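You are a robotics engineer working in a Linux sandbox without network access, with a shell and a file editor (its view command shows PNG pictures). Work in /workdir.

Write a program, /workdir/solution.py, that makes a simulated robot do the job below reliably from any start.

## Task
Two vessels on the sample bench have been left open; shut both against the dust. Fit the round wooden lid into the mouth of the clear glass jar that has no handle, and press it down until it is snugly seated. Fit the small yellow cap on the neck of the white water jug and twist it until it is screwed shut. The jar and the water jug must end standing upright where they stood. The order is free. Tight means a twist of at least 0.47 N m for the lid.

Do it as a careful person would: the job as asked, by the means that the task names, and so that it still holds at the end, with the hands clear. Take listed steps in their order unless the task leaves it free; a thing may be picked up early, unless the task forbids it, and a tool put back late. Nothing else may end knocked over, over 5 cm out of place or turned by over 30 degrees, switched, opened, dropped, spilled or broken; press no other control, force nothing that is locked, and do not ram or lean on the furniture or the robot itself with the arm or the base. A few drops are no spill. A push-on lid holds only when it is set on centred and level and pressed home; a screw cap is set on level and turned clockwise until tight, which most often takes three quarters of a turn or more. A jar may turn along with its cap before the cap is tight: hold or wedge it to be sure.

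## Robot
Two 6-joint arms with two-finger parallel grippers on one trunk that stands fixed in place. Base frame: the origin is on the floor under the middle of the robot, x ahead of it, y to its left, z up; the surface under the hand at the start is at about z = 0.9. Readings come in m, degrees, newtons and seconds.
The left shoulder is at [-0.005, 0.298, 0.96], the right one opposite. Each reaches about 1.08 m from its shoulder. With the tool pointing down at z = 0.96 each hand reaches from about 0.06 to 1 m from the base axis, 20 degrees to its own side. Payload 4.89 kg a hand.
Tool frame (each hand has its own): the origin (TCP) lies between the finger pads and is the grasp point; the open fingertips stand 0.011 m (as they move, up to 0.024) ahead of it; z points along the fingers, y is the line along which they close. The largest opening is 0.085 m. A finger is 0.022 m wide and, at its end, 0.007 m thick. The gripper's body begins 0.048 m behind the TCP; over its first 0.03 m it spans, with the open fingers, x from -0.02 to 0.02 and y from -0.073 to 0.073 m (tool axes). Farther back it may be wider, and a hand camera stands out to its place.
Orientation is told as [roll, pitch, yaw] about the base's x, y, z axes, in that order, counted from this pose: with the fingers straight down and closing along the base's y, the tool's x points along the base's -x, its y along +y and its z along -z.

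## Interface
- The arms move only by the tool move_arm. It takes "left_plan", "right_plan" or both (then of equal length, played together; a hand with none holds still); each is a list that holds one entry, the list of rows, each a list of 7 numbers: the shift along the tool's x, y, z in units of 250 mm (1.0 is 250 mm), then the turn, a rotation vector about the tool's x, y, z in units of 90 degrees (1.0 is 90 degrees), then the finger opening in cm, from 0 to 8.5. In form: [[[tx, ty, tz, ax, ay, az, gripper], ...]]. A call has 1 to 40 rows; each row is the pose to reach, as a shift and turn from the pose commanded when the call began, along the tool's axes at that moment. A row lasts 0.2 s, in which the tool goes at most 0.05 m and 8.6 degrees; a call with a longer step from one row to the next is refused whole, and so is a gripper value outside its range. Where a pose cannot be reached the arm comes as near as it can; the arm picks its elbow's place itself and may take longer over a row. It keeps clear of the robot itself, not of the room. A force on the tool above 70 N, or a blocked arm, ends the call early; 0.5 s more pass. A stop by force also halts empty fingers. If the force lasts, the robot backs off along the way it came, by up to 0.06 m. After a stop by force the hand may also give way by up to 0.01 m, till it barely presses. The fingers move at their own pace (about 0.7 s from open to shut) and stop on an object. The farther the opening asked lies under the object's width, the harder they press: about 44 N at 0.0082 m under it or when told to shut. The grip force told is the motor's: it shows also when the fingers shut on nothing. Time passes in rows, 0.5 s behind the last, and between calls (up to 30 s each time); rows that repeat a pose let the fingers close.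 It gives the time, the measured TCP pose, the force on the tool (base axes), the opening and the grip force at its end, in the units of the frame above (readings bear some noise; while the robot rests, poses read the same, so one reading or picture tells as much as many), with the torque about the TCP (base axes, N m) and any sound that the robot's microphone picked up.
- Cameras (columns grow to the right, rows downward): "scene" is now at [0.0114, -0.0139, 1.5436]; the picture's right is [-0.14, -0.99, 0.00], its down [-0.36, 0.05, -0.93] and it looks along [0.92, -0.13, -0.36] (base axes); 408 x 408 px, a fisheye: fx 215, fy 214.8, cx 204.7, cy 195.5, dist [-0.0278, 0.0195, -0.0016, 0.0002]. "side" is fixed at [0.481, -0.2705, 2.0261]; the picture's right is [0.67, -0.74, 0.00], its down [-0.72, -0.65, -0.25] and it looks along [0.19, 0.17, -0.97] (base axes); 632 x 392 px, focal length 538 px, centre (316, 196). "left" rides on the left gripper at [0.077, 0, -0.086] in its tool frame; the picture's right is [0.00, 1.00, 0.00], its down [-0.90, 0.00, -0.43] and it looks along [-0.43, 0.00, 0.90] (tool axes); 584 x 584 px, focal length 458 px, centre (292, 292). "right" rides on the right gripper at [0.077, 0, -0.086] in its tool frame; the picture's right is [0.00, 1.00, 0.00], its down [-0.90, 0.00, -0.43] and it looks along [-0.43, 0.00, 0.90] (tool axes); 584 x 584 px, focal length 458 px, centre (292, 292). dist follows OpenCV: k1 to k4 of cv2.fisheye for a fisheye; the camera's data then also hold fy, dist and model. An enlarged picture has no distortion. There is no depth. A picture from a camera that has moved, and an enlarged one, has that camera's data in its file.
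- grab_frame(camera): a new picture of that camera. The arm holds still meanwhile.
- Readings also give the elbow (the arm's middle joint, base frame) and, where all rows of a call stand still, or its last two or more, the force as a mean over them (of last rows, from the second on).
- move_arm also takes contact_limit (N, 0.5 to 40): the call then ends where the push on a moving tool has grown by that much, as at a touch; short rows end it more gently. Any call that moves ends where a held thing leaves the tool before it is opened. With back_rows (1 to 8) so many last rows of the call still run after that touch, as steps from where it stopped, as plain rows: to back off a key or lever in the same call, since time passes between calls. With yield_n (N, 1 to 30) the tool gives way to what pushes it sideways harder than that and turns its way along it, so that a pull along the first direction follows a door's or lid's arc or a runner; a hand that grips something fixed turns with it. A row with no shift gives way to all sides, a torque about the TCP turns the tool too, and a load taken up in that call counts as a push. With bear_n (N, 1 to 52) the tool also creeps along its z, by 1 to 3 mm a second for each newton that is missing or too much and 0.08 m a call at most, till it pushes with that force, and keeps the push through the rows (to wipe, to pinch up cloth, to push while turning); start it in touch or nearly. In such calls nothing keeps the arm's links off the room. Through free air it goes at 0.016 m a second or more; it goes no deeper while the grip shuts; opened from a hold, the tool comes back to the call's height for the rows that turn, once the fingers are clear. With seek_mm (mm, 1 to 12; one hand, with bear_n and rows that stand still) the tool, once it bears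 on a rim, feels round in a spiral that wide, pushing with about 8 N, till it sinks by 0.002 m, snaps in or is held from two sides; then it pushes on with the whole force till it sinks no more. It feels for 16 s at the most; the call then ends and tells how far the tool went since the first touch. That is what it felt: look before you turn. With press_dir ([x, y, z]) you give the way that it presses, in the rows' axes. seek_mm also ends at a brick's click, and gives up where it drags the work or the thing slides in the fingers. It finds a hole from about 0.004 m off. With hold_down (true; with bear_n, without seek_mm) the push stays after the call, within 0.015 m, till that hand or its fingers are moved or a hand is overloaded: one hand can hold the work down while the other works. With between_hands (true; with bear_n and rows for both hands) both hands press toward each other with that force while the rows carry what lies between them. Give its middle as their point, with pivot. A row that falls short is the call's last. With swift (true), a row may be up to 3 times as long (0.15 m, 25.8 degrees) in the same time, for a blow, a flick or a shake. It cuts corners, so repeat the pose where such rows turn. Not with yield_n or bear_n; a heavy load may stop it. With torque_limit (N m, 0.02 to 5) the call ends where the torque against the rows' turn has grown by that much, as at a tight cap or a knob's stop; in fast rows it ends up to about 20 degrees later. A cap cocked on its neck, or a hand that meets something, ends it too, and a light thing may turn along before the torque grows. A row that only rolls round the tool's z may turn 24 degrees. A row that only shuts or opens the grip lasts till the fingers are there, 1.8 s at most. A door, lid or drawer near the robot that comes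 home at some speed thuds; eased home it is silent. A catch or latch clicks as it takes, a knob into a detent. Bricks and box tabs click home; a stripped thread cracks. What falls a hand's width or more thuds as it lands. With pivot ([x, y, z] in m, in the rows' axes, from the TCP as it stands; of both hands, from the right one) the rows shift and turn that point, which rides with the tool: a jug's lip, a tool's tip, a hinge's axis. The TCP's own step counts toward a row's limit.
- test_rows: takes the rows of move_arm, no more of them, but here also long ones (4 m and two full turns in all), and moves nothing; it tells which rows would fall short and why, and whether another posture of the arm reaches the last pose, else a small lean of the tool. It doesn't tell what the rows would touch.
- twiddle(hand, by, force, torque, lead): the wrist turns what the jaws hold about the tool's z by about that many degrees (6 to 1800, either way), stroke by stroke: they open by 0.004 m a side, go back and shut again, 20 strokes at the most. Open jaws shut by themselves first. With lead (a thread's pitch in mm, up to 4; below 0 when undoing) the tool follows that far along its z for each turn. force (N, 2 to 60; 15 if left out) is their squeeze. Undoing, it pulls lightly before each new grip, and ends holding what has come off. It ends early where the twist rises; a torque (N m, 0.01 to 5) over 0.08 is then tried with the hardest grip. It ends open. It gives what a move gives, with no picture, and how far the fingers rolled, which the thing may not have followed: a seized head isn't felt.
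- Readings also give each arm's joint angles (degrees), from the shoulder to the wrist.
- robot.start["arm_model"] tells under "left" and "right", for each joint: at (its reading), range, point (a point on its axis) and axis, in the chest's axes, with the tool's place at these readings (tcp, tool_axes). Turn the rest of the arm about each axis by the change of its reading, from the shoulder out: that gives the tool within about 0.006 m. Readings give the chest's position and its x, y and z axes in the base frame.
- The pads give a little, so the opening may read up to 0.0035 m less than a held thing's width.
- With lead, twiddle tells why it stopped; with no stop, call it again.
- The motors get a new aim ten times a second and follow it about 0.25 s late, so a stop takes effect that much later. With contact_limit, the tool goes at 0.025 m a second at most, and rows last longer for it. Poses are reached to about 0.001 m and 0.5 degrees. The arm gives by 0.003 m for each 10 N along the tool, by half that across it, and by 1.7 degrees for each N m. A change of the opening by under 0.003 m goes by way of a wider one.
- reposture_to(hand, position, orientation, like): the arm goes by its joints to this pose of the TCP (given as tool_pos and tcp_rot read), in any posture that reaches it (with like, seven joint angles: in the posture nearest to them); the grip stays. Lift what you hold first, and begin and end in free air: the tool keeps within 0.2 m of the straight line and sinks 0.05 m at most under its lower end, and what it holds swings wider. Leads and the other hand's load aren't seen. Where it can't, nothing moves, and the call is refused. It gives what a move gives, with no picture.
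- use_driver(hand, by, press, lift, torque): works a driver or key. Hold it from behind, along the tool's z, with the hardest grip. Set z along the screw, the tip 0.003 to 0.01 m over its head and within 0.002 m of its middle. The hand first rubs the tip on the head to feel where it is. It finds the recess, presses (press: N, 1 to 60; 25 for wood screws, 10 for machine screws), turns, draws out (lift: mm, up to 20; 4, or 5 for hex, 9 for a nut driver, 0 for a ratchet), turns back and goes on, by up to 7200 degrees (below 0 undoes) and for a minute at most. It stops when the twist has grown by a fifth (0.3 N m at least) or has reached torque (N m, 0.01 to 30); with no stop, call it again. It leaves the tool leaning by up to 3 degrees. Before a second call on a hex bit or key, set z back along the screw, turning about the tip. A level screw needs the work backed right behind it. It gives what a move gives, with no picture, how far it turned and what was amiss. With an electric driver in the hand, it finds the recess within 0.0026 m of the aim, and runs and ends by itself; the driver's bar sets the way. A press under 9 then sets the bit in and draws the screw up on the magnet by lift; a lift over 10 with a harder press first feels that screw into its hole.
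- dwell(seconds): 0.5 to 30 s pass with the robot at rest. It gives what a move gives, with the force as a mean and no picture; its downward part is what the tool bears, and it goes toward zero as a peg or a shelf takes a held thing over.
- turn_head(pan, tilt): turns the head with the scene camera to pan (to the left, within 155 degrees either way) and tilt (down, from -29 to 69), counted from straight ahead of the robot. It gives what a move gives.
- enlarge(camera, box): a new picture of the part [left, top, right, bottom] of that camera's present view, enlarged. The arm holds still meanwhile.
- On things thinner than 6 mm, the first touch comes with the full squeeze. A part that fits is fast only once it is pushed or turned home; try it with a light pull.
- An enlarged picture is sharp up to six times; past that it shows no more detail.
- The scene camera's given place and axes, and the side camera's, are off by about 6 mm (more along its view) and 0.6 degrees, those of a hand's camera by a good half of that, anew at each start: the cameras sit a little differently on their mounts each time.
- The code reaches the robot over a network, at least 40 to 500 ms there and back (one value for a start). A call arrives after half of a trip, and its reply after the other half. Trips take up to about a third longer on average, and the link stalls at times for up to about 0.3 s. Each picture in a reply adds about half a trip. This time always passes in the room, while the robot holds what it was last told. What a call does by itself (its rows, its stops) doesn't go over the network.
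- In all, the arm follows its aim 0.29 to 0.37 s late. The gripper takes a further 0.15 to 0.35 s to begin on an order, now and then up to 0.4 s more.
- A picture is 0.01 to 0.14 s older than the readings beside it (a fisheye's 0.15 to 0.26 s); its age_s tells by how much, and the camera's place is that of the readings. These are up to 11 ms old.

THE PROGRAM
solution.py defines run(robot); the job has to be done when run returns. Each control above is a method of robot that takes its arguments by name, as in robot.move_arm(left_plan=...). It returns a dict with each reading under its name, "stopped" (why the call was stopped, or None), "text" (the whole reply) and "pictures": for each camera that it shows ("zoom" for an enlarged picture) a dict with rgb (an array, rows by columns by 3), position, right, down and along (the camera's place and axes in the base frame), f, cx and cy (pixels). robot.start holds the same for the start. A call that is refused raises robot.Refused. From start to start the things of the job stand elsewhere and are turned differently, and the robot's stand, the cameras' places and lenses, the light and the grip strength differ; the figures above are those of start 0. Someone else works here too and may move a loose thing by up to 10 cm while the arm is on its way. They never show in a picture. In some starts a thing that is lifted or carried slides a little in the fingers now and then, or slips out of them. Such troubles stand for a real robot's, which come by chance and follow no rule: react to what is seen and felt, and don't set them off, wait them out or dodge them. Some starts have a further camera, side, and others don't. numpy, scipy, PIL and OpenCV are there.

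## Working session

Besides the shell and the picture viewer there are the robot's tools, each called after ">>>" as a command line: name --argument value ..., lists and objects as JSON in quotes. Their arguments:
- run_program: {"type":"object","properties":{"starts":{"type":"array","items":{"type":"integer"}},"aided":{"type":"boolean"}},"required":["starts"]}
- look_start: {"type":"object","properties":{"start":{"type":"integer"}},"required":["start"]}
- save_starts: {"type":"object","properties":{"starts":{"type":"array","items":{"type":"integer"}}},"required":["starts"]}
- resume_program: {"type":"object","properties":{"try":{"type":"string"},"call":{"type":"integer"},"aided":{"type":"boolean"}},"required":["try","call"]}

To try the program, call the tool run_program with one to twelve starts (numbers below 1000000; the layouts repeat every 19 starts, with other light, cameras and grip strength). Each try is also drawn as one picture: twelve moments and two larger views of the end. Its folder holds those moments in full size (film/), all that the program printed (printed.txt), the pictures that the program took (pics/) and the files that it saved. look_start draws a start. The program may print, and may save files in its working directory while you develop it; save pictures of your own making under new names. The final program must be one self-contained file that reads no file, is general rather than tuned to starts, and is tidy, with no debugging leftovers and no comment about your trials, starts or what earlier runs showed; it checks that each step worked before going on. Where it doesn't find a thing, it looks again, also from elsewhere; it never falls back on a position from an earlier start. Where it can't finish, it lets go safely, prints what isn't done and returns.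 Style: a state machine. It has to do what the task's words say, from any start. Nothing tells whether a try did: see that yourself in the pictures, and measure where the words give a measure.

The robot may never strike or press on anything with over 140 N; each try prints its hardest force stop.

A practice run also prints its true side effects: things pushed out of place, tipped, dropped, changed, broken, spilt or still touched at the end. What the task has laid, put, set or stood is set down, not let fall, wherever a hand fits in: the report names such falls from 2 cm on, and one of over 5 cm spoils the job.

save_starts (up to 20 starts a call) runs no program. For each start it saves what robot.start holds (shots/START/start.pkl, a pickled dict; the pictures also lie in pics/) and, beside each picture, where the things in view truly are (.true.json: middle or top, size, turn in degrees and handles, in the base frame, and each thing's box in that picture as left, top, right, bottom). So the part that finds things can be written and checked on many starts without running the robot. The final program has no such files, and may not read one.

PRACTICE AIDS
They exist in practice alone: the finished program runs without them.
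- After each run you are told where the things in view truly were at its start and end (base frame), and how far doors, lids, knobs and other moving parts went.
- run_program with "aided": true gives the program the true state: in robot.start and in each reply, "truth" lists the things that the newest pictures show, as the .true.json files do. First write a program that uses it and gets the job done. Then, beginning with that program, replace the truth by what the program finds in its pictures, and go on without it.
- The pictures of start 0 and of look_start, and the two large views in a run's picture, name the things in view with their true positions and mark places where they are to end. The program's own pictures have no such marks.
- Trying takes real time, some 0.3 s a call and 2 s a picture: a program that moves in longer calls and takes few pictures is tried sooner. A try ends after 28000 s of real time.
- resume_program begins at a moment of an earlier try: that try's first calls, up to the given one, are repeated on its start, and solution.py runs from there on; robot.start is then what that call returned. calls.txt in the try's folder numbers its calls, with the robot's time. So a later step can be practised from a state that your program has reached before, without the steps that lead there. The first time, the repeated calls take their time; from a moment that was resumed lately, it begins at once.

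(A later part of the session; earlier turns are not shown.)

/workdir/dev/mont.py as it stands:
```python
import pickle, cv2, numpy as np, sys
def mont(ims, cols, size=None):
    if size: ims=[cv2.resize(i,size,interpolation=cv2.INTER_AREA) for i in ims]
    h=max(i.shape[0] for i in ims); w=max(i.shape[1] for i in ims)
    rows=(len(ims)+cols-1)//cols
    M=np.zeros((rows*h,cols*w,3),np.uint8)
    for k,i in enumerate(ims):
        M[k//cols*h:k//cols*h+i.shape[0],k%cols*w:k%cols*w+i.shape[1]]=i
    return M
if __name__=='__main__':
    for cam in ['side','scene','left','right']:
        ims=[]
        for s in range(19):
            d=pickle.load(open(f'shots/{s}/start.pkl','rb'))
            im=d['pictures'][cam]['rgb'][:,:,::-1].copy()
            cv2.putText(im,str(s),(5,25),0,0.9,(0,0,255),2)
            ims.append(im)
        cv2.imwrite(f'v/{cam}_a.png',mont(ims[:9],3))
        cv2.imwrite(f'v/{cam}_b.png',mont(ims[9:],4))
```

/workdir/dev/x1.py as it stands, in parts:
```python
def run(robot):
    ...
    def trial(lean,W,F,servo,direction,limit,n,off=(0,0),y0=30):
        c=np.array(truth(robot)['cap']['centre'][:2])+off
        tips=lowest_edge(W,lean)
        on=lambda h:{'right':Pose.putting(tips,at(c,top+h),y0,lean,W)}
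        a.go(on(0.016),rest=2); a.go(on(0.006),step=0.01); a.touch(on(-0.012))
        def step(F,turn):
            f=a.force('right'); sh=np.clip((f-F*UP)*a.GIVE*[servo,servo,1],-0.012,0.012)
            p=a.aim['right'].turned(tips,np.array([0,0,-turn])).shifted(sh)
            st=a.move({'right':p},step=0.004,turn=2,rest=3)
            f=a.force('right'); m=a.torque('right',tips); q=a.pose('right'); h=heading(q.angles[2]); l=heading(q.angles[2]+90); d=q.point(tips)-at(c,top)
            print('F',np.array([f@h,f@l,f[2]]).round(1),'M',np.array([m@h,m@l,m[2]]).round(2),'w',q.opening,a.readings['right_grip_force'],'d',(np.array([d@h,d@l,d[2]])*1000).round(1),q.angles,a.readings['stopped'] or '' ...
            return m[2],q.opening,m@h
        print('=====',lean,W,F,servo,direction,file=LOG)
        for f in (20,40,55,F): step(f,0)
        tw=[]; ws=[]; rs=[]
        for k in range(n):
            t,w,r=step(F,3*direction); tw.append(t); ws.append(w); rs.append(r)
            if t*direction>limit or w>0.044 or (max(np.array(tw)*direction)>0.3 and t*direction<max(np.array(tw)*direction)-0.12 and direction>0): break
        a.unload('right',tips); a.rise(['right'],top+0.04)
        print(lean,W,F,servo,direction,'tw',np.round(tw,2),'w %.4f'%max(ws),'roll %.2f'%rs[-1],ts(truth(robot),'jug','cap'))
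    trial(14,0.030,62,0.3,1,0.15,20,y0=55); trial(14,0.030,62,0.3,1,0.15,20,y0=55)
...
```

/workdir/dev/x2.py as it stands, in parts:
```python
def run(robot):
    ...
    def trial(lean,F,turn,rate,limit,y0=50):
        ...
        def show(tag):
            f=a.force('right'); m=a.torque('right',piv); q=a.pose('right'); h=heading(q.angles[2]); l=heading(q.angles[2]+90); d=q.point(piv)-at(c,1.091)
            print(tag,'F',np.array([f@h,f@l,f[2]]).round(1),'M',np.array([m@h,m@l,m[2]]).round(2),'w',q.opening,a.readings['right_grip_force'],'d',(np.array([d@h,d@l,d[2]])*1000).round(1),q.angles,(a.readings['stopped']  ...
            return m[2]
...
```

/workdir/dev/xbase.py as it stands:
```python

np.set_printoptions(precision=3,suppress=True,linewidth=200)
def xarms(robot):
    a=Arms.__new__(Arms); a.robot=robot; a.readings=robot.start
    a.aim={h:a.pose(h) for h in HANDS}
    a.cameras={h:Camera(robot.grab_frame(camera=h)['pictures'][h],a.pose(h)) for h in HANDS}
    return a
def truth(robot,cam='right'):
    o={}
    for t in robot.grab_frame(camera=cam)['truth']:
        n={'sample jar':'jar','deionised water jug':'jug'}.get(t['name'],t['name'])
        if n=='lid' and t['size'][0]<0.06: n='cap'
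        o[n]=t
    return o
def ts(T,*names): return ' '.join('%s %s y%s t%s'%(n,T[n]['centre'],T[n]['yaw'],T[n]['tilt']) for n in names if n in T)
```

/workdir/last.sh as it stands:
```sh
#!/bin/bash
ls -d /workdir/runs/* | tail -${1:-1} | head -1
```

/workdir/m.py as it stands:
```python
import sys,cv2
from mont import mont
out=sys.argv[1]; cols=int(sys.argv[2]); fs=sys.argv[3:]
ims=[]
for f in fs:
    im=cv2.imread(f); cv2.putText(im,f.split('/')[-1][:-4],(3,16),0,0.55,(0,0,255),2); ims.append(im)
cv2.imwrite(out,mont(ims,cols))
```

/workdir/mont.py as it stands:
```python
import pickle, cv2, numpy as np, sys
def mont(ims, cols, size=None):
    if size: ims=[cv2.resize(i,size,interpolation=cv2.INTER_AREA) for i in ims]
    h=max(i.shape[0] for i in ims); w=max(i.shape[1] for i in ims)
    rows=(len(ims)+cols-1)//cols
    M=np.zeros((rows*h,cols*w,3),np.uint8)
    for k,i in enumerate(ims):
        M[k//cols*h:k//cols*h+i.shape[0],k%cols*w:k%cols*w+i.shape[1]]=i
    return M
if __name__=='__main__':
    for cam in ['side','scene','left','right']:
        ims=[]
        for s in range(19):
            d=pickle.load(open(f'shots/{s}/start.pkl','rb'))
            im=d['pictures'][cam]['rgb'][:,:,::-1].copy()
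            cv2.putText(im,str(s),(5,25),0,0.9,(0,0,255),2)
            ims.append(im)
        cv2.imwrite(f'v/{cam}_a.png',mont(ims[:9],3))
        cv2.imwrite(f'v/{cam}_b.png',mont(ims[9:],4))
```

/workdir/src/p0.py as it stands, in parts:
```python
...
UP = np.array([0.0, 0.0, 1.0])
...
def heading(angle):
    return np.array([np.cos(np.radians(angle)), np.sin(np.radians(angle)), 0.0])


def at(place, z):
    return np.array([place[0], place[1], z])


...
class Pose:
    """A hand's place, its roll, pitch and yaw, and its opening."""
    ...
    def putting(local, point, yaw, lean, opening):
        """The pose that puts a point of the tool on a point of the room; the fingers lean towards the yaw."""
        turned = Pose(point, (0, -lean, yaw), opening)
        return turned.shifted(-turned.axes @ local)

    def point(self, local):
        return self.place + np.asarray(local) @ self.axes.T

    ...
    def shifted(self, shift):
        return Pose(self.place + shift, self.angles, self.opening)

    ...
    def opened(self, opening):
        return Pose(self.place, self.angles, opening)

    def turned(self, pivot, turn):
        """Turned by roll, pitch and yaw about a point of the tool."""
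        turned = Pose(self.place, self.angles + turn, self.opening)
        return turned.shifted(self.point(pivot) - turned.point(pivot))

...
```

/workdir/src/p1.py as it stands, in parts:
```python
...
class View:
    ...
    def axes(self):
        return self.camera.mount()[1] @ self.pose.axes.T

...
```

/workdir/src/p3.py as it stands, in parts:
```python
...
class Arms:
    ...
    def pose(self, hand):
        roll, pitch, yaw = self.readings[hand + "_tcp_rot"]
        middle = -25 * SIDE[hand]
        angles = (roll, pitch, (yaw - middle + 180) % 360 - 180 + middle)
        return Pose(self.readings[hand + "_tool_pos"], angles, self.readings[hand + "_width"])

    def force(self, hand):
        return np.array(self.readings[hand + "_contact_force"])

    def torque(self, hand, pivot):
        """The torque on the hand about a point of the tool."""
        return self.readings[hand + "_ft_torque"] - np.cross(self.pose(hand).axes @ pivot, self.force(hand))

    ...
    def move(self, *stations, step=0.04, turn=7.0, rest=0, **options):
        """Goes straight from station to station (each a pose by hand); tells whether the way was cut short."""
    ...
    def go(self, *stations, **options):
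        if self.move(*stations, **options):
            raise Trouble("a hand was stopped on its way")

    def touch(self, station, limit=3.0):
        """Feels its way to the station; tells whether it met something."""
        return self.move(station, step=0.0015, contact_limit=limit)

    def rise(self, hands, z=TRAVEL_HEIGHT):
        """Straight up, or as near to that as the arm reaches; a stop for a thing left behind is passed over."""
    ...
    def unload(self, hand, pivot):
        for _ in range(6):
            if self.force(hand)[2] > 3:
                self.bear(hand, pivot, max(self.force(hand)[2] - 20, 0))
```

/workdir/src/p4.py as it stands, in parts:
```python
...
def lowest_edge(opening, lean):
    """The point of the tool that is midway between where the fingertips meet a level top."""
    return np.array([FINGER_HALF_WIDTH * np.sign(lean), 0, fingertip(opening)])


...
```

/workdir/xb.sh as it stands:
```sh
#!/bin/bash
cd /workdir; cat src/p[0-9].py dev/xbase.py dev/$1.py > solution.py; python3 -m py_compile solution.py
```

```bash
cd /workdir && cat > dev/x3.py <<'EOF'
def run(robot):
    a=xarms(robot); top=1.102; LOG=open('log.txt','w'); N=[0]
    def rel():
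        T=truth(robot); return T, (T['jug']['yaw']-T['cap']['yaw']+180)%360-180
    def trial(lean,W,F,turns,limit,y0=45,off=(0,0),pics=False):
        T,r0=rel(); c=np.array(T['cap']['centre'][:2])
        tips=lowest_edge(W,lean); want=[Pose.putting(tips,at(c+off,top),y0,lean,W)]
        on=lambda h:{'right':want[0].shifted(h*UP)}
        a.go({'right':on(0.03)['right'].opened(W+0.006)}); a.go(on(0.016),rest=2); a.go(on(0.005),step=0.01); a.touch(on(-0.012))
        def step(F,turn,pic=False):
            q=a.pose('right'); f=a.force('right'); w=want[0]
            sh=np.append((w.point(tips)-q.point(tips))[:2]*0.7,np.clip((f[2]-F)*0.0005,-0.012,0.012))
            da=(w.angles-q.angles)*[0.7,0.7,0]
            want[0]=w.turned(tips,np.array([0,0,-turn]))
            n=int(np.ceil(max(abs(turn)/2,1)))
            st=[{'right':a.aim['right'].turned(tips,(da+[0,0,-turn])*s).shifted(sh*s)} for s in np.arange(1,n+1)/n]
            a.move(*st,step=0.004,turn=3,rest=3)
            f=a.force('right'); m=a.torque('right',tips); q=a.pose('right'); h=heading(q.angles[2]); l=heading(q.angles[2]+90); d=q.point(tips)-at(c,top)
            print('F',np.array([f@h,f@l,f[2]]).round(1),'M',np.array([m@h,m@l,m[2]]).round(2),'w',q.opening,a.readings['right_grip_force'],'d',(np.array([d@h,d@l,d[2]])*1000).round(1),q.angles,a.readings['stopped'] or '',[l for l in a.readings['text'].split('\n') if 'heard' in l] or '',file=LOG,flush=True)
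            if pic: snap()
            return m[2],q.opening,m@h
        def snap():
            N[0]+=1; cv2.imwrite('p%02d.png'%N[0],robot.grab_frame(camera='right')['pictures']['right']['rgb'][...,::-1])
        print('=====',lean,W,F,turns[0],file=LOG)
        if pics: snap()
        for f in (22,44,F,F): step(f,0)
        tw=[]; ws=[]; rs=[]; sg=np.sign(turns[0])
        for t in turns:
            t,w,r=step(F,t); tw.append(t*sg); ws.append(w); rs.append(r)
            if t*sg>limit or w>0.044 or (max(tw)>0.3 and tw[-1]<max(tw)-0.12 and sg>0): break
        if pics: snap()
        a.unload('right',tips); a.rise(['right'],top+0.04)
        T,r1=rel()
        print(lean,W,F,'tw',np.round(tw,2),'w %.4f'%max(ws),'roll %.2f'%rs[-1],'rel',r0,r1,'jug',T['jug']['yaw'])
    a.rise(['right'],top+0.04)
    for lean,W in ((55,0.036),(40,0.034),(22,0.031)):
        trial(lean,W,60,[12]+[4]*9,0.7,pics=True)
        trial(lean,W,60,[-6]*5,0.9,y0=10)
EOF
./xb.sh x3; python3 -c "import mujoco"
```

```text
(no output)
```

>>> resume_program --try "019_start2" --call 385 --aided true

```text
start 2: the program ran to its end; ended at 896 s after 127 calls; force stops 0; side effects: none; picture: runs/021_start2/film.png
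truly, at the start (base frame, m): sample jar middle [0.533, 0.007, 0.982], turned 80.0 degrees; deionised water jug middle [0.821, -0.095, 0.999], turned -164.0 degrees; measuring jug middle [0.58, -0.308, 0.972], turned -70.0 degrees; lid middle [0.58, 0.21, 0.913], turned 90.0 degrees; lid middle [0.54, -0.15, 0.911], turned 90.0 degrees
truly, at the end (base frame, m): sample jar middle [0.533, 0.007, 0.982], turned 80.0 degrees; deionised water jug middle [0.793, -0.106, 0.999], turned -150.0 degrees; lid middle [0.793, -0.106, 1.091], turned -144.0 degrees; ink pad middle [0.76, 0.052, 0.908], turned -90.0 degrees; lid middle [0.533, 0.007, 1.068], turned 94.0 degrees; spray bottle middle [0.98, 0.15, 1.035], turned -90.0 degrees; measuring jug middle [0.58, -0.308, 0.972], turned -70.0 degrees; rubber stamp middle [0.78, 0.192, 0.939], turned -90.0 degrees; sponge middle [0.54, 0.35, 0.916]; analyser plug middle [1.039, -0.39, 1.06], turned 90.0 degrees; analyser cord middle [0.917, -0.438, 0.944]
truly, parts that move: spray bottle trigger turns from 0 (shut) to 20 (open) degrees: -0 at the start, -0 to -0 on the way, -0 at the end
55 0.036 60 tw [0.13 0.26 0.33 0.4  0.4  0.32 0.4  0.43 0.45 0.36] w 0.0409 roll -1.05 rel -35.0 -9.0 jug -176.0
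55 0.036 60 tw [0.35 0.76 0.48 0.45 0.38] w 0.0404 roll 1.17 rel -9.0 -8.0 jug -162.0
40 0.034 60 tw [0.49 0.39 0.38 0.34] w 0.0380 roll -1.07 rel -8.0 -9.0 jug -170.0
40 0.034 60 tw [0.47 0.28 0.42 0.4  0.33] w 0.0388 roll 1.14 rel -9.0 -9.0 jug -157.0
22 0.031 60 tw [0.39 0.21] w 0.0371 roll -0.82 rel -9.0 -7.0 jug -162.0
22 0.031 60 tw [0.49 0.39 0.3  0.36 0.16] w 0.0374 roll 0.73 rel -7.0 -6.0 jug -150.0
```

```bash
cd /workdir; R=$(./last.sh); cut -c1-200 $R/log.txt | head -90; PYTHONPATH=dev python3 m.py v/a.png 3 $R/p01.png $R/p03.png $R/p05.png $R/p02.png $R/p04.png $R/p06.png
```

```text
===== 55 0.036 60 12
F [ 1.6  2.2 17.4] M [ 0.1   0.02 -0.06] w 0.0361 0.5 d [ 0.2  0.1 -1. ] [ -0.5 -56.2  45.6]  
F [ 5.4 -0.1 38.5] M [ 0.1   0.02 -0.09] w 0.037 1.6 d [ 0.2  0.5 -1.3] [ -0.4 -56.6  45.7]  
F [ 7.7 -0.6 55.8] M [ 0.15  0.03 -0.08] w 0.0374 3.9 d [ 0.3  1.3 -1.7] [ -0.9 -56.4  46.6]  
F [10.  -0.1 59.4] M [ 0.08  0.06 -0.07] w 0.0378 4.2 d [ 0.2  1.  -1.8] [ -0.8 -55.6  46.7]  
F [ 9.5  3.9 56.8] M [-0.19  0.06  0.13] w 0.0378 4.1 d [ 0.2  0.4 -1.6] [  0.2 -55.6  35.2]  
F [ 8.9  3.9 59.7] M [-0.15  0.07  0.26] w 0.0378 5.3 d [ 0.4  0.4 -1.9] [  0.3 -55.4  30.8]  
F [ 7.4  4.4 58.2] M [-0.18  0.01  0.33] w 0.0378 5.4 d [ 0.4 -0.  -2. ] [  0.5 -55.1  26.8]  
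F [ 7.8  4.7 59.6] M [-0.22  0.04  0.4 ] w 0.0383 5.3 d [ 0.6 -0.9 -2.1] [  0.6 -55.   22.5]  
F [ 9.9  2.6 58.7] M [-0.22  0.08  0.4 ] w 0.0383 5.2 d [ 0.2 -0.7 -1.9] [ -0.1 -55.1  18.8]  
F [ 8.2  2.8 61.7] M [-0.43  0.06  0.32] w 0.0393 6.6 d [-0.2 -1.6 -2. ] [ -0.4 -55.   14.7]  
F [ 8.4 -2.6 58.6] M [-0.56  0.07  0.4 ] w 0.0406 10.2 d [-0.6 -2.3 -2.3] [ -0.6 -55.   10.8]  
F [ 1.3 -5.8 59.7] M [-0.76  0.07  0.43] w 0.0409 10.9 d [ 0.3 -2.6 -2.4] [ -0.5 -54.9   6.9]  
F [  7.5 -10.   59.3] M [-0.96  0.07  0.45] w 0.0409 10.4 d [ 1.4 -3.1 -2.6] [ -0.6 -55.1   2.9]  
F [ 8.  -9.7 61. ] M [-1.05  0.09  0.36] w 0.0409 10.0 d [-0.5 -2.5 -2.7] [ -0.3 -55.   -1.3]  
===== 55 0.036 60 -6
F [-0.4 -0.6 18.1] M [-0.02  0.05 -0.01] w 0.036 0.7 d [-0.3 -0.2 -1.4] [  0.1 -56.1   9.9]  
F [ 3.6 -1.5 36. ] M [-0.11  0.02 -0.07] w 0.037 2.4 d [-0.3  0.2 -1.6] [ -0.1 -56.9   9.9]  
F [ 4.8 -0.2 55.2] M [-0.11  0.08  0.06] w 0.0381 4.6 d [-0.2  0.3 -1.9] [ -0.1 -56.8   9.8]  
F [ 4.7 -0.9 59.3] M [-0.1   0.06 -0.05] w 0.0386 5.9 d [-0.1  0.2 -2. ] [  0.  -56.    9.9]  
F [ 4.7  1.  57.6] M [ 0.3   0.07 -0.35] w 0.0401 10.5 d [-0.3 -0.  -2.3] [  1.  -55.1  14.3]  
F [ 9.3  1.9 61.1] M [ 0.38  0.05 -0.76] w 0.0404 10.0 d [ 0.9  1.3 -2.5] [  1.1 -55.2  19.9]  
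F [12.   5.8 60.1] M [ 0.87  0.1  -0.48] w 0.0398 8.4 d [ 1.3  2.8 -2.5] [  0.5 -55.   26. ]  
F [12.6  9.5 60.8] M [ 1.06  0.08 -0.45] w 0.0402 9.7 d [ 0.6  3.4 -2.7] [  0.7 -54.9  32.1]  
F [11.  11.9 62. ] M [ 1.17  0.09 -0.38] w 0.0402 9.1 d [-0.7  3.3 -2.5] [  0.5 -55.1  38.2]  
===== 40 0.034 60 12
F [ 0.5  0.4 18.4] M [ 0.04  0.05 -0.07] w 0.0348 1.5 d [-0.3 -0.2 -1.6] [ -0.3 -40.7  45.2]  
F [ 2.8  0.5 36.7] M [ 0.14  0.03 -0.24] w 0.0359 4.7 d [-0.  0. -2.] [ -0.7 -41.5  45.6]  
F [ 4.6 -1.8 54.4] M [-0.05  0.05 -0.37] w 0.0377 8.5 d [ 0.1  0.3 -2.2] [ -0.7 -41.3  45.6]  
F [ 6.6 -2.9 59.4] M [ 0.04  0.08 -0.33] w 0.038 9.6 d [ 0.2  0.2 -2.4] [ -0.7 -40.6  45.8]  
F [11.  -1.  58.4] M [-0.75  0.12  0.49] w 0.038 11.7 d [ 1.8 -0.2 -2.8] [ -1.5 -40.6  36.3]  
F [11.3 -4.  60.1] M [-0.87  0.06  0.39] w 0.0372 8.7 d [ 1.2 -1.3 -2.8] [ -0.9 -40.5  32.2]  
F [12.3 -7.6 59.7] M [-0.9   0.07  0.38] w 0.0372 7.8 d [ 0.3 -2.8 -2.8] [  0.1 -40.1  27.6]  
F [ 14.4 -10.5  59.1] M [-1.07  0.08  0.34] w 0.0372 8.3 d [-0.3 -2.6 -2.8] [ -0.4 -40.4  23.8]  
===== 40 0.034 60 -6
F [ 2.8 -0.9 16.5] M [-0.03 -0.02 -0.01] w 0.0344 0.1 d [ 0.3 -0.2 -1.5] [  0.  -41.   10.2]  
F [ 4.7 -1.2 35. ] M [-0.01  0.05  0.07] w 0.0357 3.9 d [ 0.3 -0.2 -1.9] [  0.  -41.4  10.1]  
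F [ 6.3 -0.7 52.4] M [-0.06  0.1   0.12] w 0.0371 7.0 d [ 0.1  0.2 -2.2] [  0.1 -41.4  10.1]  
F [11.4 -0.1 58.2] M [-0.34 -0.02 -0.09] w 0.0382 9.2 d [ 0.1  0.1 -2.4] [  0.2 -41.   10.1]  
F [10.2 -2.  59.3] M [ 0.46  0.06 -0.47] w 0.0388 12.7 d [ 0.1 -0.1 -2.8] [  1.2 -40.2  14.4]  
F [11.   1.7 60.4] M [ 0.83  0.14 -0.28] w 0.0382 9.3 d [ 1.2  1.8 -2.8] [  0.6 -40.3  20.4]  
F [11.7  6.1 61.7] M [ 0.93  0.07 -0.42] w 0.0382 9.9 d [ 0.5  3.5 -2.8] [  0.8 -40.1  26.4]  
F [12.4 11.1 60.6] M [ 1.09  0.02 -0.4 ] w 0.0383 10.2 d [ 0.8  4.1 -2.8] [  0.5 -40.   32.4]  
F [ 9.3 12.1 62.2] M [ 1.14  0.05 -0.33] w 0.0387 10.5 d [-0.8  3.2 -2.8] [  0.5 -39.7  38.4]  
===== 22 0.031 60 12
F [ 2.3 -0.2 16.2] M [ 0.06  0.   -0.03] w 0.0318 1.5 d [ 0.4  0.1 -1.8] [ -0.4 -22.4  45.2]  
F [ 4.1  1.3 36. ] M [ 0.03  0.01 -0.12] w 0.033 5.4 d [ 0.4  0.4 -2.3] [ -0.8 -23.2  45.3]  
F [ 4.9 -0.  53.7] M [-0.02 -0.02 -0.09] w 0.0357 10.5 d [ 0.4  0.4 -2.8] [ -0.8 -23.1  45.2]  
F [ 4.3 -0.4 60. ] M [ 0.12  0.03 -0.08] w 0.0368 13.4 d [ 0.3 -0.2 -2.9] [  0.1 -22.4  45.3]  
F [ 8.4 -1.2 58.3] M [-0.35  0.04  0.39] w 0.0365 12.5 d [ 0.9 -1.3 -3.2] [ -0.6 -22.4  34.2]  
F [ 9.3 -5.4 60.7] M [-0.82  0.03  0.21] w 0.0371 13.2 d [ 0.4 -2.7 -3.4] [ -0.4 -22.3  30.1]  
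===== 22 0.031 60 -6
F [ 0.5 -1.  16.4] M [-0.   -0.02 -0.  ] w 0.0322 2.4 d [-0.3  0.3 -1.8] [ -0.3 -22.6  10. ]  
F [ 1.2 -0.2 35. ] M [-0.09  0.04 -0.  ] w 0.0335 6.0 d [-0.2 -0.  -2.3] [  0.  -22.7   9.9]  
F [ 0.8 -0.5 53.8] M [-0.07  0.03  0.03] w 0.0343 11.0 d [-0.2  0.  -2.5] [  0.  -23.2   9.9]  
F [ 0.4 -0.3 58.6] M [-0.08  0.01  0.05] w 0.0348 12.2 d [-0.1  0.  -2.7] [  0.  -22.3   9.9]  
F [ 5.8 -2.7 59.9] M [ 0.33  0.08 -0.49] w 0.0356 13.2 d [ 0.9 -0.4 -3. ] [  0.7 -22.5  14.6]  
F [ 4.9  2.2 60.4] M [ 0.44  0.1  -0.39] w 0.036 13.5 d [ 1.4  2.1 -3. ] [ -0.1 -22.1  21.1]  
F [10.6  5.  59.2] M [ 0.68  0.07 -0.3 ] w 0.0358 12.8 d [ 1.4  2.9 -3.4] [  0.9 -22.2  27.3]  
F [12.9 10.  61.9] M [ 0.71  0.05 -0.36] w 0.0363 13.6 d [ 1.   3.8 -3.5] [  0.3 -22.3  33.2]  
F [ 6.5 14.1 60.2] M [ 0.73  0.05 -0.16] w 0.0374 14.8 d [-1.3  2.5 -3.4] [  0.4 -21.2  39.5]  Traceback (most recent call last):
  File "/workdir/m.py", line 1, in <module>
    import sys,cv2
ModuleNotFoundError: No module named 'cv2'
```

>>> resume_program --try "019_start2" --call 385 --aided true

```text
start 2: the program ran to its end; ended at 908 s after 129 calls; force stops 0; side effects: none; picture: runs/022_start2/film.png
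truly, at the start (base frame, m): sample jar middle [0.533, 0.007, 0.982], turned 80.0 degrees; deionised water jug middle [0.821, -0.095, 0.999], turned -164.0 degrees; measuring jug middle [0.58, -0.308, 0.972], turned -70.0 degrees; lid middle [0.58, 0.21, 0.913], turned 90.0 degrees; lid middle [0.54, -0.15, 0.911], turned 90.0 degrees
truly, at the end (base frame, m): sample jar middle [0.533, 0.007, 0.982], turned 80.0 degrees; deionised water jug middle [0.822, -0.095, 0.999], turned -164.0 degrees; lid middle [0.822, -0.095, 1.091], turned -128.0 degrees; ink pad middle [0.76, 0.052, 0.908], turned -90.0 degrees; lid middle [0.533, 0.007, 1.068], turned 94.0 degrees; spray bottle trigger middle [0.98, 0.187, 1.125], turned to -0.0 degrees (shut 0.0, open 20.0); spray bottle middle [0.98, 0.15, 1.035], turned -90.0 degrees; measuring jug middle [0.58, -0.308, 0.972], turned -70.0 degrees; rubber stamp middle [0.78, 0.192, 0.939], turned -90.0 degrees; sponge middle [0.54, 0.35, 0.916]; analyser plug middle [1.039, -0.39, 1.06], turned 90.0 degrees; analyser cord middle [0.917, -0.438, 0.944]
truly, parts that move: spray bottle trigger turns from 0 (shut) to 20 (open) degrees: -0 at the start, -0 to -0 on the way, -0 at the end
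50 0.036 60 tw [0.03 0.08 0.14 0.25 0.41 0.46 0.53 0.51 0.45 0.43 0.33] w 0.0421 roll -0.91 rel -35.0 -10.0 jug -165.0
50 0.036 60 tw [0.41 0.53 0.32 0.31 0.1  0.39] w 0.0420 roll 0.87 rel -10.0 -10.0 jug -165.0
50 0.036 60 tw [0.52 0.53 0.42 0.34] w 0.0415 roll -0.89 rel -10.0 -9.0 jug -165.0
50 0.036 60 tw [0.51 0.54 0.38 0.31 0.3  0.43] w 0.0416 roll 0.75 rel -9.0 -9.0 jug -164.0
40 0.034 60 tw [0.5  0.28] w 0.0400 roll -0.75 rel -9.0 -9.0 jug -164.0
50 0.036 60 tw [0.47 0.51 0.45 0.42 0.1  0.14] w 0.0421 roll 0.30 rel -9.0 -36.0 jug -164.0
```

```bash
cd /workdir; R=$(./last.sh); cut -c1-200 $R/log.txt | head -100
```

```text
===== 50 0.036 60 8
F [ 1.8 -1.8 15.3] M [ 0.02  0.02 -0.01] w 0.0364 0.8 d [ 0.1  0.5 -1.2] [ -0.4 -51.   45.1]  
F [ 2.8 -0.  35.6] M [ 0.22 -0.01 -0.05] w 0.0375 4.3 d [ 0.2  1.  -1.5] [ -1.1 -52.1  45.7]  
F [ 1.1  0.2 56.1] M [ 0.17  0.07 -0.11] w 0.0391 7.0 d [ 0.5  1.6 -2. ] [ -1.7 -53.1  46.7]  
F [ 1.5 -0.6 57.6] M [ 0.    0.06 -0.14] w 0.0394 7.8 d [ 0.5  1.7 -2. ] [ -1.3 -53.2  46.6]  
F [ 3.6  0.8 58.3] M [-0.1   0.1   0.03] w 0.0394 8.5 d [ 0.7  1.9 -1.8] [ -1.2 -53.5  38.8]  
F [-1.5  0.8 59. ] M [-0.02  0.08  0.08] w 0.0397 9.3 d [ 0.8  1.8 -2.1] [ -1.6 -53.7  35.9]  
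F [ 2.3 -0.5 60.2] M [-0.03  0.13  0.14] w 0.0397 10.1 d [ 0.8  2.  -2.3] [ -1.6 -53.7  33.3]  
F [-2.2 -0.4 57.5] M [-0.07  0.05  0.25] w 0.0408 10.8 d [ 1.   2.2 -2.4] [ -1.7 -53.5  30.3]  
F [ 3.2  0.8 61.4] M [-0.23  0.07  0.41] w 0.0408 11.3 d [ 1.   2.3 -2.5] [ -1.4 -54.2  27.2]  
F [-0.6  1.6 57.9] M [-0.27  0.08  0.46] w 0.0415 13.1 d [ 1.4  2.4 -2.6] [ -1.8 -53.9  24.3]  
F [ 2.4 -0.1 61. ] M [-0.29  0.09  0.53] w 0.0421 14.3 d [ 1.3  2.7 -2.6] [ -2.2 -54.   21.4]  
F [ 2.4 -1.  58.3] M [-0.49  0.12  0.51] w 0.0421 13.9 d [ 1.8  2.5 -2.7] [ -2.  -54.1  18.4]  
F [ 2.7  0.7 59.4] M [-0.61  0.14  0.45] w 0.0421 13.5 d [ 2.8  2.4 -3.1] [ -2.6 -54.2  15.9]  
F [ 1.5  0.1 59.9] M [-0.84  0.07  0.43] w 0.0413 10.3 d [ 3.7  1.9 -3. ] [ -2.1 -54.2  12.3]  
F [ 7.8 -4.5 59.6] M [-0.91  0.13  0.33] w 0.0399 8.2 d [ 4.4  1.5 -2.9] [ -1.8 -54.3   9.3]  
===== 50 0.036 60 -3
F [ 3.2 -0.6 15.8] M [ 0.05 -0.03  0.01] w 0.0359 0.6 d [-0.2 -0.1 -1.4] [ -0.1 -50.9  10. ]  
F [ 3.6 -0.6 35. ] M [-0.04  0.07 -0.  ] w 0.0377 3.4 d [-0.4 -0.  -1.5] [ -0.1 -52.2  10. ]  
F [ 5.2 -1.2 52.6] M [ 0.01 -0.04 -0.02] w 0.0385 5.7 d [-0.2  0.  -1.8] [ -0.1 -53.2  10. ]  
F [-0.5  1.2 58.6] M [-0.03  0.04 -0.03] w 0.0392 7.1 d [ 0.3 -0.2 -2.3] [  0.1 -53.6   9.9]  
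F [ 0.9 -2.9 60.1] M [ 0.41  0.05 -0.41] w 0.0408 10.5 d [ 0.7 -1.5 -2.3] [  1.  -53.7  11.2]  
F [ 3.8 -2.  59.3] M [ 0.45  0.05 -0.53] w 0.042 12.6 d [ 1.7 -1.7 -2.5] [  2.  -53.8  14.1]  
F [ 2.1  0.5 60.9] M [ 0.65  0.18 -0.32] w 0.0418 12.7 d [ 3.  -1.6 -3. ] [  2.7 -53.8  17. ]  
F [ 4.2  0.2 59.6] M [ 0.79  0.09 -0.31] w 0.0401 8.7 d [ 3.3 -1.  -2.9] [  2.  -54.1  20.2]  
F [10.2  1.8 62. ] M [ 1.12  0.14 -0.1 ] w 0.0397 5.6 d [ 6. -0. -3.] [  2.3 -54.2  28.2]  
F [11.4  7.4 60.7] M [ 0.87  0.13 -0.39] w 0.0414 8.2 d [ 9.   1.3 -3.4] [  1.6 -53.9  36.8]  
===== 50 0.036 60 8
F [-0.4 -0.1 16.8] M [ 0.08  0.01 -0.03] w 0.0364 0.4 d [-0.2 -1.3 -1.5] [ -0.4 -51.   45.3]  
F [ 3.7 -0.2 37.6] M [ 0.18  0.02 -0.16] w 0.0378 3.7 d [ 0.1 -0.6 -1.8] [ -1.  -52.3  45.6]  
F [ 4.1 -1.8 55.9] M [ 0.19  0.03 -0.37] w 0.0392 6.2 d [ 0.2 -0.6 -2. ] [ -1.  -53.2  45.9]  
F [ 2.3 -0.1 60.6] M [ 0.2   0.1  -0.45] w 0.0396 8.2 d [ 0.2 -0.7 -2.1] [ -0.8 -53.3  46.1]  
F [ 1.4  0.9 56.9] M [-0.47  0.09  0.52] w 0.0413 11.8 d [ 1.6  0.6 -2.6] [ -1.7 -53.5  41. ]  
F [ 3.7  0.5 59.1] M [-0.6   0.06  0.53] w 0.0415 12.4 d [ 2.8  0.4 -2.7] [ -2.4 -53.7  37.9]  
F [ 2.9  0.9 57.8] M [-0.74  0.08  0.42] w 0.0412 10.7 d [ 3.6 -0.  -3. ] [ -2.4 -53.8  35.1]  
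F [ 5.2 -1.4 60. ] M [-0.89  0.12  0.34] w 0.041 9.5 d [ 4.7 -0.2 -2.9] [ -2.4 -53.8  32.3]  
===== 50 0.036 60 -3
F [ 1.1  0.4 17.7] M [-0.04  0.01  0.01] w 0.0358 0.3 d [-0.4  0.3 -1.4] [  0.1 -51.2   9.7]  
F [ 1.3  0.7 35.6] M [-0.03  0.02  0.  ] w 0.0371 2.7 d [-0.3  0.4 -1.7] [  0.1 -52.5   9.7]  
F [ 6.7 -0.1 52.7] M [0.09 0.05 0.02] w 0.0385 4.7 d [-0.3  0.5 -1.8] [ -0.2 -53.6   9.9]  
F [-1.9 -0.9 58.4] M [-0.02  0.04  0.03] w 0.0392 7.2 d [ 0.1  0.5 -2.2] [ -0.3 -53.8   9.9]  
F [ 2.7 -2.  61.1] M [ 0.39  0.05 -0.51] w 0.0409 10.2 d [ 0.2 -1.1 -2.3] [  0.9 -53.9  11. ]  
F [ 5.4 -2.  60.5] M [ 0.46  0.12 -0.54] w 0.0416 11.6 d [ 1.5 -1.2 -2.7] [  1.8 -53.9  14.1]  
F [ 2.4 -1.5 58.5] M [ 0.59  0.11 -0.38] w 0.0409 11.1 d [ 2.4 -1.  -2.8] [  2.2 -53.7  17.1]  
F [ 3.1 -0.6 60.1] M [ 0.73  0.08 -0.31] w 0.0408 9.7 d [ 3.6 -0.7 -3. ] [  2.1 -53.7  20.3]  
F [13.5  0.9 61.3] M [ 1.03  0.05 -0.3 ] w 0.0397 5.3 d [ 5.9 -0.  -2.8] [  2.2 -54.4  28.5]  
F [11.4  3.4 60.4] M [ 0.75  0.06 -0.43] w 0.0409 6.7 d [ 8.9  1.6 -3.2] [  2.2 -53.9  36.8]  
===== 40 0.034 60 8
F [ 1.8 -1.6 16.7] M [ 0.05  0.   -0.08] w 0.0347 2.1 d [-0.3  1.7 -1.5] [ -0.4 -40.8  45.3]  
F [ 2.8  1.1 34.9] M [ 0.04  0.03 -0.09] w 0.0361 3.9 d [-0.1  2.  -1.9] [ -0.7 -41.6  45.5]  
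F [ 2.6  0.7 54.4] M [ 0.14  0.07 -0.21] w 0.0375 8.3 d [ 0.2  2.2 -2.2] [ -1.2 -42.6  45.7]  
F [-0.5  1.5 57.6] M [-0.01  0.07 -0.32] w 0.0381 10.4 d [ 0.3  2.2 -2.4] [ -0.9 -42.5  45.7]  
F [ 5.8  0.7 58.8] M [-0.59  0.07  0.5 ] w 0.04 12.7 d [ 2.   3.2 -3.1] [ -2.7 -43.3  40.4]  
F [ 3.2 -0.7 58.9] M [-0.75  0.08  0.28] w 0.0384 11.1 d [ 2.7  2.4 -3.2] [ -2.2 -43.2  36.9]  
===== 50 0.036 60 -3
F [ 1.9  0.8 17.5] M [-0.02  0.02  0.04] w 0.0364 0.3 d [-0.2  0.1 -1.4] [  0.1 -51.   10. ]  
F [ 1.1  0.9 36. ] M [0.04 0.1  0.08] w 0.0373 2.6 d [-0.2  0.1 -1.8] [  0.1 -52.3  10. ]  
F [ 3.4  0.  54.2] M [-0.    0.08  0.02] w 0.0383 5.1 d [ 0.1  0.  -2. ] [  0.2 -53.7  10. ]  
F [ 2.1  0.  57.5] M [0.04 0.15 0.07] w 0.0389 6.4 d [ 0.1  0.  -2.1] [  0.2 -53.7   9.9]  
F [ 4.  -2.4 60.3] M [ 0.32  0.06 -0.47] w 0.0399 10.6 d [ 0.4 -1.  -2.3] [  0.7 -53.7  11.2]  
F [ 1.  -2.8 59.9] M [ 0.38  0.05 -0.51] w 0.0411 13.0 d [ 0.9 -1.2 -2.6] [  1.3 -53.8  14.4]  
F [ 0.9  0.6 59. ] M [ 0.3   0.1  -0.45] w 0.0421 14.6 d [ 1.2 -1.6 -2.4] [  2.  -53.7  17.6]  
F [-1.1 -0.  59.7] M [ 0.34  0.07 -0.42] w 0.0421 14.6 d [ 1.2 -1.6 -2.5] [  1.9 -53.4  21. ]  
F [ 1.5  1.  62.6] M [ 0.33  0.09 -0.1 ] w 0.0404 12.1 d [ 0.9 -1.  -2.2] [  1.2 -53.8  29.9]  
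F [ 0.5  1.  63.1] M [ 0.3   0.09 -0.14] w 0.0404 11.3 d [ 0.9 -0.9 -2.1] [  1.1 -53.3  38.7]  
```

```bash
cd /workdir && cat > dev/x4.py <<'EOF'
def tilted(p,pivot,rv):
    R=Rotation.from_rotvec(rv,degrees=True).as_matrix()@(p.axes*[-1,1,-1])
    an=Rotation.from_matrix(R).as_euler('xyz',degrees=True); q=Pose(p.place,an,p.opening)
    return q.shifted(p.point(pivot)-q.point(pivot))
def run(robot):
    a=xarms(robot); top=1.102; LOG=open('log.txt','w'); N=[0]
    def rel():
        T=truth(robot); return T, (T['jug']['yaw']-T['cap']['yaw']+180)%360-180
    def trial(lean,W,F,turns,limit,y0=45,off=(0,0),G=3.0,K=0.0002,FF=0):
        T,r0=rel(); c=np.array(T['cap']['centre'][:2])
        tips=lowest_edge(W,lean); want=Pose.putting(tips,at(c+off,top),y0,lean,W)
        on=lambda h:{'right':want.shifted(h*UP)}
        a.go({'right':on(0.03)['right'].opened(W+0.006)}); a.go(on(0.016),rest=2); a.go(on(0.005),step=0.01); a.touch(on(-0.012))
        def step(F,turn,tw=0):
            q=a.pose('right'); f=a.force('right'); h=np.cross(q.axes[:,1],UP)
            sh=np.clip((f-F*UP)*[K,K,0.0005],-0.012,0.012)
            mr=a.torque('right',tips)@h; tilt=np.degrees(q.axes[2,1])
            dr=np.clip(tilt+G*mr-FF*turn*(abs(tw)>0.12),-5,5)-tilt
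            n=int(np.ceil(max(abs(turn)/2,1)))
            st=[{'right':tilted(a.aim['right'],tips,(dr*h-turn*UP)*s).shifted(sh*s)} for s in np.arange(1,n+1)/n]
            a.move(*st,step=0.004,turn=5,rest=3)
            f=a.force('right'); m=a.torque('right',tips); q=a.pose('right'); h=np.cross(q.axes[:,1],UP); l=np.cross(UP,h); d=q.point(tips)-at(c,top)
            print('F',np.array([f@h,f@l,f[2]]).round(1),'M',np.array([m@h,m@l,m[2]]).round(2),'w',q.opening,a.readings['right_grip_force'],'d',(np.array([d@h,d@l,d[2]])*1000).round(1),'tilt %.1f'%np.degrees(q.axes[2,1]),a.readings['stopped'] or '',[l for l in a.readings['text'].split('\n') if 'heard' in l] or '',file=LOG,flush=True)
            return m[2],q.opening,m@h
        print('=====',lean,W,F,turns[0],file=LOG)
        for f in (22,44,F,F): step(f,0)
        tw=[0]; ws=[]; rs=[]; sg=np.sign(turns[0])
        for t in turns:
            t,w,r=step(F,t,tw[-1]); tw.append(t*sg); ws.append(w); rs.append(r)
            if t*sg>limit or w>0.044 or (max(tw)>0.3 and tw[-1]<max(tw)-0.12 and sg>0): break
        a.unload('right',tips); a.rise(['right'],top+0.04)
        T,r1=rel()
        print(lean,W,F,'tw',np.round(tw[1:],2),'w %.4f'%max(ws),'roll %.2f'%rs[-1],'rel',r0,r1,'jug',T['jug']['yaw'])
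    a.rise(['right'],top+0.04)
    trial(35,0.033,62,[8]+[3]*12,0.64,FF=0.15)
    trial(22,0.031,62,[2]*10,0.9,FF=0.1)
    trial(35,0.033,62,[2]*10,0.9,FF=0.15)
    trial(50,0.035,62,[2]*10,0.9,FF=0.2)
    trial(12,0.029,62,[2]*10,0.9,FF=0.05)
EOF
./xb.sh x4
```

```text
(no output)
```

>>> resume_program --try "019_start2" --call 385 --aided true

```text
start 2: the program ran to its end; ended at 867 s after 103 calls; force stops 0; side effects: none; picture: runs/023_start2/film.png
truly, at the start (base frame, m): sample jar middle [0.533, 0.007, 0.982], turned 80.0 degrees; deionised water jug middle [0.821, -0.095, 0.999], turned -164.0 degrees; measuring jug middle [0.58, -0.308, 0.972], turned -70.0 degrees; lid middle [0.58, 0.21, 0.913], turned 90.0 degrees; lid middle [0.54, -0.15, 0.911], turned 90.0 degrees
truly, at the end (base frame, m): sample jar middle [0.533, 0.007, 0.982], turned 80.0 degrees; deionised water jug middle [0.823, -0.095, 0.999], turned -167.0 degrees; lid middle [0.823, -0.095, 1.091], turned -158.0 degrees; ink pad middle [0.76, 0.052, 0.908], turned -90.0 degrees; lid middle [0.533, 0.007, 1.068], turned 94.0 degrees; spray bottle middle [0.98, 0.15, 1.035], turned -90.0 degrees; rubber stamp middle [0.78, 0.192, 0.939], turned -90.0 degrees; sponge middle [0.54, 0.35, 0.916]; measuring jug middle [0.58, -0.308, 0.972], turned -70.0 degrees; analyser plug middle [1.039, -0.39, 1.06], turned 90.0 degrees; analyser cord middle [0.917, -0.438, 0.944]
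truly, parts that move: spray bottle trigger turns from 0 (shut) to 20 (open) degrees: -0 at the start, -0 to -0 on the way, -0 at the end
35 0.033 62 tw [0.03 0.11 0.18 0.22 0.19 0.41 0.38 0.22] w 0.0421 roll -0.50 rel -35.0 -13.0 jug -165.0
22 0.031 62 tw [0.49 0.45 0.52 0.46 0.24] w 0.0392 roll -0.47 rel -13.0 -11.0 jug -165.0
35 0.033 62 tw [0.31 0.44 0.38 0.36 0.23] w 0.0415 roll -0.53 rel -11.0 -10.0 jug -166.0
50 0.035 62 tw [0.39 0.55 0.43] w 0.0415 roll -0.10 rel -10.0 -8.0 jug -166.0
12 0.029 62 tw [0.45 0.38 0.31] w 0.0360 roll -0.39 rel -8.0 -9.0 jug -167.0
```

```bash
cd /workdir; R=$(./last.sh); cut -c1-200 $R/log.txt | head -100
```

```text
===== 35 0.033 62 8
F [ 2.4 -0.9 16.6] M [ 0.08 -0.01 -0.04] w 0.0337 1.6 d [ 0.2  0.1 -1.2] tilt -0.5  
F [ 2.   0.6 36.9] M [ 0.06  0.02 -0.1 ] w 0.035 4.9 d [ 0.3  0.5 -1.6] tilt -0.6  
F [ 1.6  0.6 54.3] M [ 0.    0.05 -0.12] w 0.0367 9.3 d [ 0.5  1.  -2.5] tilt -0.9  
F [ 0.4 -0.7 62. ] M [-0.07  0.06 -0.13] w 0.038 11.3 d [ 0.5  1.3 -2.6] tilt -1.2  
F [ 2.9  1.7 59.2] M [-0.17  0.06  0.03] w 0.0375 11.1 d [ 0.9  1.6 -2.5] tilt -1.3  
F [-0.4  2.3 60.8] M [-0.15  0.07  0.11] w 0.0381 13.0 d [ 0.6  1.7 -2.7] tilt -1.6  
F [ 2.   1.1 60. ] M [-0.16  0.03  0.18] w 0.0393 14.4 d [ 1.   1.9 -2.9] tilt -1.9  
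F [-1.5  0.5 62.1] M [-0.1   0.09  0.22] w 0.04 23.0 d [ 1.2  2.3 -3.1] tilt -2.7  
F [ 3.2 -2.1 61.2] M [0.05 0.06 0.19] w 0.0395 22.0 d [ 1.2  2.9 -3.1] tilt -3.1  
F [ 0.9  1.6 60.9] M [-0.02  0.12  0.41] w 0.0405 23.2 d [ 1.1  3.1 -3.3] tilt -3.3  
F [ 4.2  2.4 62.5] M [-0.24  0.13  0.38] w 0.0421 22.6 d [ 1.4  3.7 -3.9] tilt -4.2  
F [ 1.8  0.1 61. ] M [-0.5   0.13  0.22] w 0.0411 22.2 d [ 2.2  2.9 -4.5] tilt -5.4  
===== 22 0.031 62 2
F [-1.3  0.1 17.1] M [ 0.07  0.01 -0.03] w 0.0319 1.5 d [ 0.2  0.3 -1.8] tilt -0.2  
F [ 2.1  1.4 34.5] M [ 0.07  0.05 -0.05] w 0.0337 5.8 d [ 0.4  0.7 -2.3] tilt -0.5  
F [ 2.2  0.6 55.1] M [-0.1   0.04 -0.1 ] w 0.0344 10.6 d [ 0.3  1.3 -2.5] tilt -0.8  
F [ 1.8  0.9 60.4] M [-0.13  0.03 -0.15] w 0.0351 11.9 d [ 0.3  1.5 -2.7] tilt -1.1  
F [ 2.4  3.5 61. ] M [-0.29  0.09  0.49] w 0.0367 15.4 d [ 0.4  2.4 -3. ] tilt -1.7  
F [ 1.4  0.5 60. ] M [-0.11  0.05  0.45] w 0.0381 22.2 d [ 0.5  2.6 -3.4] tilt -2.8  
F [ 0.2  1.4 60.3] M [-0.18  0.05  0.52] w 0.0385 22.8 d [ 0.7  2.7 -3.6] tilt -3.2  
F [ 4.   1.5 59.8] M [-0.31  0.04  0.46] w 0.0385 22.2 d [ 1.1  2.7 -3.8] tilt -4.0  
F [ 1.8  0.3 60.9] M [-0.47  0.08  0.24] w 0.0392 22.8 d [ 1.7  2.9 -4.6] tilt -5.5  
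===== 35 0.033 62 2
F [ 2.2 -1.1 17.3] M [ 0.04 -0.02 -0.04] w 0.0337 1.8 d [-0.  -0.2 -1.5] tilt -0.3  
F [ 1.3 -1.  36.2] M [ 0.14  0.01 -0.1 ] w 0.0352 5.0 d [ 0.3  0.  -2. ] tilt -0.6  
F [ 1.6  0.6 54. ] M [ 0.02  0.05 -0.14] w 0.0368 8.5 d [ 0.4  0.1 -2.4] tilt -0.5  
F [ 2.   0.4 61.7] M [ 0.02  0.05 -0.15] w 0.0377 10.9 d [ 0.5 -0.1 -2.7] tilt -0.6  
F [ 0.6  3.4 60.7] M [-0.32  0.08  0.31] w 0.0374 12.7 d [ 0.5  0.7 -2.6] tilt -0.9  
F [ 3.3  2.4 60. ] M [-0.28  0.09  0.44] w 0.0399 16.4 d [ 0.9  1.6 -3.2] tilt -2.1  
F [ 1.6  1.9 60.9] M [-0.17  0.1   0.38] w 0.0413 22.7 d [ 1.6  2.1 -3.7] tilt -3.4  
F [ 4.6  1.5 59.7] M [-0.33  0.14  0.36] w 0.0415 22.9 d [ 2.3  2.1 -4.2] tilt -4.4  
F [ 2.3  0.5 61.8] M [-0.53  0.14  0.23] w 0.0412 21.4 d [ 3.   1.7 -4.5] tilt -5.2  
===== 50 0.035 62 2
F [ 3.9 -1.5 17.9] M [ 0.01  0.03 -0.13] w 0.0359 1.1 d [-0.2  0.4 -1.6] tilt -0.4  
F [-0.2  0.1 38.1] M [ 0.18  0.01 -0.15] w 0.037 3.5 d [ 0.1  0.9 -1.8] tilt -0.7  
F [ 3.8 -1.3 58.4] M [ 0.13  0.06 -0.19] w 0.038 7.4 d [ 0.2  1.5 -1.8] tilt -0.7  
F [ 1.6  0.1 59.4] M [-0.04  0.04 -0.18] w 0.038 7.6 d [ 0.1  1.4 -1.8] tilt -0.6  
F [ 2.7 -0.1 60.1] M [-0.18  0.05  0.39] w 0.039 10.3 d [ 0.3  1.7 -2. ] tilt -0.7  
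F [ 3.2  0.3 61.3] M [-0.02  0.08  0.55] w 0.0415 15.7 d [ 0.8  2.5 -2.9] tilt -1.6  
F [ 1.5  2.1 62. ] M [-0.1   0.1   0.43] w 0.041 13.8 d [ 0.8  2.7 -2.8] tilt -1.8  
===== 12 0.029 62 2
F [ 3.  -0.8 17.9] M [ 0.02  0.02 -0.  ] w 0.03 2.3 d [-0.3  0.2 -2.1] tilt -0.4  
F [ 1.4  0.6 36.5] M [-0.06  0.05 -0.07] w 0.0318 7.4 d [-0.3  0.8 -2.3] tilt -0.9  
F [ 2.3 -0.7 55.3] M [-0.19  0.05 -0.01] w 0.0333 13.0 d [-0.1  1.2 -2.6] tilt -1.4  
F [ 0.4  0.8 60.2] M [-0.21  0.02 -0.04] w 0.0348 14.7 d [-0.1  1.5 -3. ] tilt -2.0  
F [ 1.9  1.  62.2] M [-0.16  0.02  0.45] w 0.0352 20.8 d [ 0.1  1.6 -3.2] tilt -2.7  
F [ 2.3  0.3 61.3] M [-0.35  0.02  0.38] w 0.0354 20.1 d [ 0.7  1.7 -3.5] tilt -3.6  
F [ 1.6  0.9 59.7] M [-0.39  0.05  0.31] w 0.036 19.7 d [ 1.4  1.5 -4.1] tilt -4.7  
```

```bash
cd /workdir && python3 - <<'EOF'
s=open('dev/x4.py').read()
s=s.replace("""sh=np.clip((f-F*UP)*[K,K,0.0005],-0.012,0.012)""","""l=np.cross(UP,h); sh=np.clip((f[2]-F)*0.0005,-0.012,0.012)*UP+K*(f@h)*h+0.6*((want.point(tips)-q.point(tips))@l)*l""")
s=s.replace("dr=np.clip(tilt+G*mr-FF*turn*(abs(tw)>0.12),-5,5)-tilt","dr=0.7*(FF-tilt)")
s=s.replace("for f in (22,44,F,F): step(f,0)","for f in (22,44,F,F,F): step(f,0)")
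s=s[:s.index("    trial(35,0.033,62,[8]")]+'''    trial(35,0.033,62,[8]+[3]*12,0.6)
    trial(22,0.031,62,[2]*10,0.9)
    trial(50,0.035,62,[2]*10,0.9)
    trial(35,0.033,62,[2]*10,0.9,FF=0.7)
    trial(12,0.030,62,[2]*10,0.9)
'''
open('dev/x4.py','w').write(s)
EOF
./xb.sh x4
```

```text
(no output)
```

>>> resume_program --try "019_start2" --call 385 --aided true

```text
start 2: the program ran to its end; ended at 888 s after 119 calls; force stops 0; side effects: none; picture: runs/024_start2/film.png
truly, at the start (base frame, m): sample jar middle [0.533, 0.007, 0.982], turned 80.0 degrees; deionised water jug middle [0.821, -0.095, 0.999], turned -164.0 degrees; measuring jug middle [0.58, -0.308, 0.972], turned -70.0 degrees; lid middle [0.58, 0.21, 0.913], turned 90.0 degrees; lid middle [0.54, -0.15, 0.911], turned 90.0 degrees
truly, at the end (base frame, m): sample jar middle [0.533, 0.007, 0.982], turned 80.0 degrees; deionised water jug middle [0.823, -0.095, 0.999], turned -167.0 degrees; lid middle [0.823, -0.095, 1.091], turned -161.0 degrees; ink pad middle [0.76, 0.052, 0.908], turned -90.0 degrees; spray bottle middle [0.98, 0.15, 1.035], turned -90.0 degrees; lid middle [0.533, 0.007, 1.068], turned 94.0 degrees; rubber stamp middle [0.78, 0.192, 0.939], turned -90.0 degrees; sponge middle [0.54, 0.35, 0.916]; analyser plug middle [1.039, -0.39, 1.06], turned 90.0 degrees; measuring jug middle [0.58, -0.308, 0.972], turned -70.0 degrees; analyser cord middle [0.917, -0.438, 0.944]
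truly, parts that move: spray bottle trigger turns from 0 (shut) to 20 (open) degrees: -0 at the start, -0 to -0 on the way, -0 at the end
35 0.033 62 tw [0.06 0.17 0.25 0.32 0.42 0.54 0.56 0.57 0.59 0.53 0.5  0.4 ] w 0.0380 roll -0.52 rel -35.0 -8.0 jug -165.0
22 0.031 62 tw [0.58 0.65 0.63 0.56 0.58 0.56 0.48] w 0.0385 roll -0.26 rel -8.0 -6.0 jug -166.0
50 0.035 62 tw [0.49 0.61 0.55 0.5  0.49] w 0.0396 roll -0.59 rel -6.0 -6.0 jug -166.0
35 0.033 62 tw [0.57 0.5  0.51 0.51 0.41] w 0.0388 roll -0.50 rel -6.0 -6.0 jug -167.0
12 0.03 62 tw [0.6  0.6  0.56 0.57 0.48 0.21] w 0.0377 roll -0.45 rel -6.0 -6.0 jug -167.0
```

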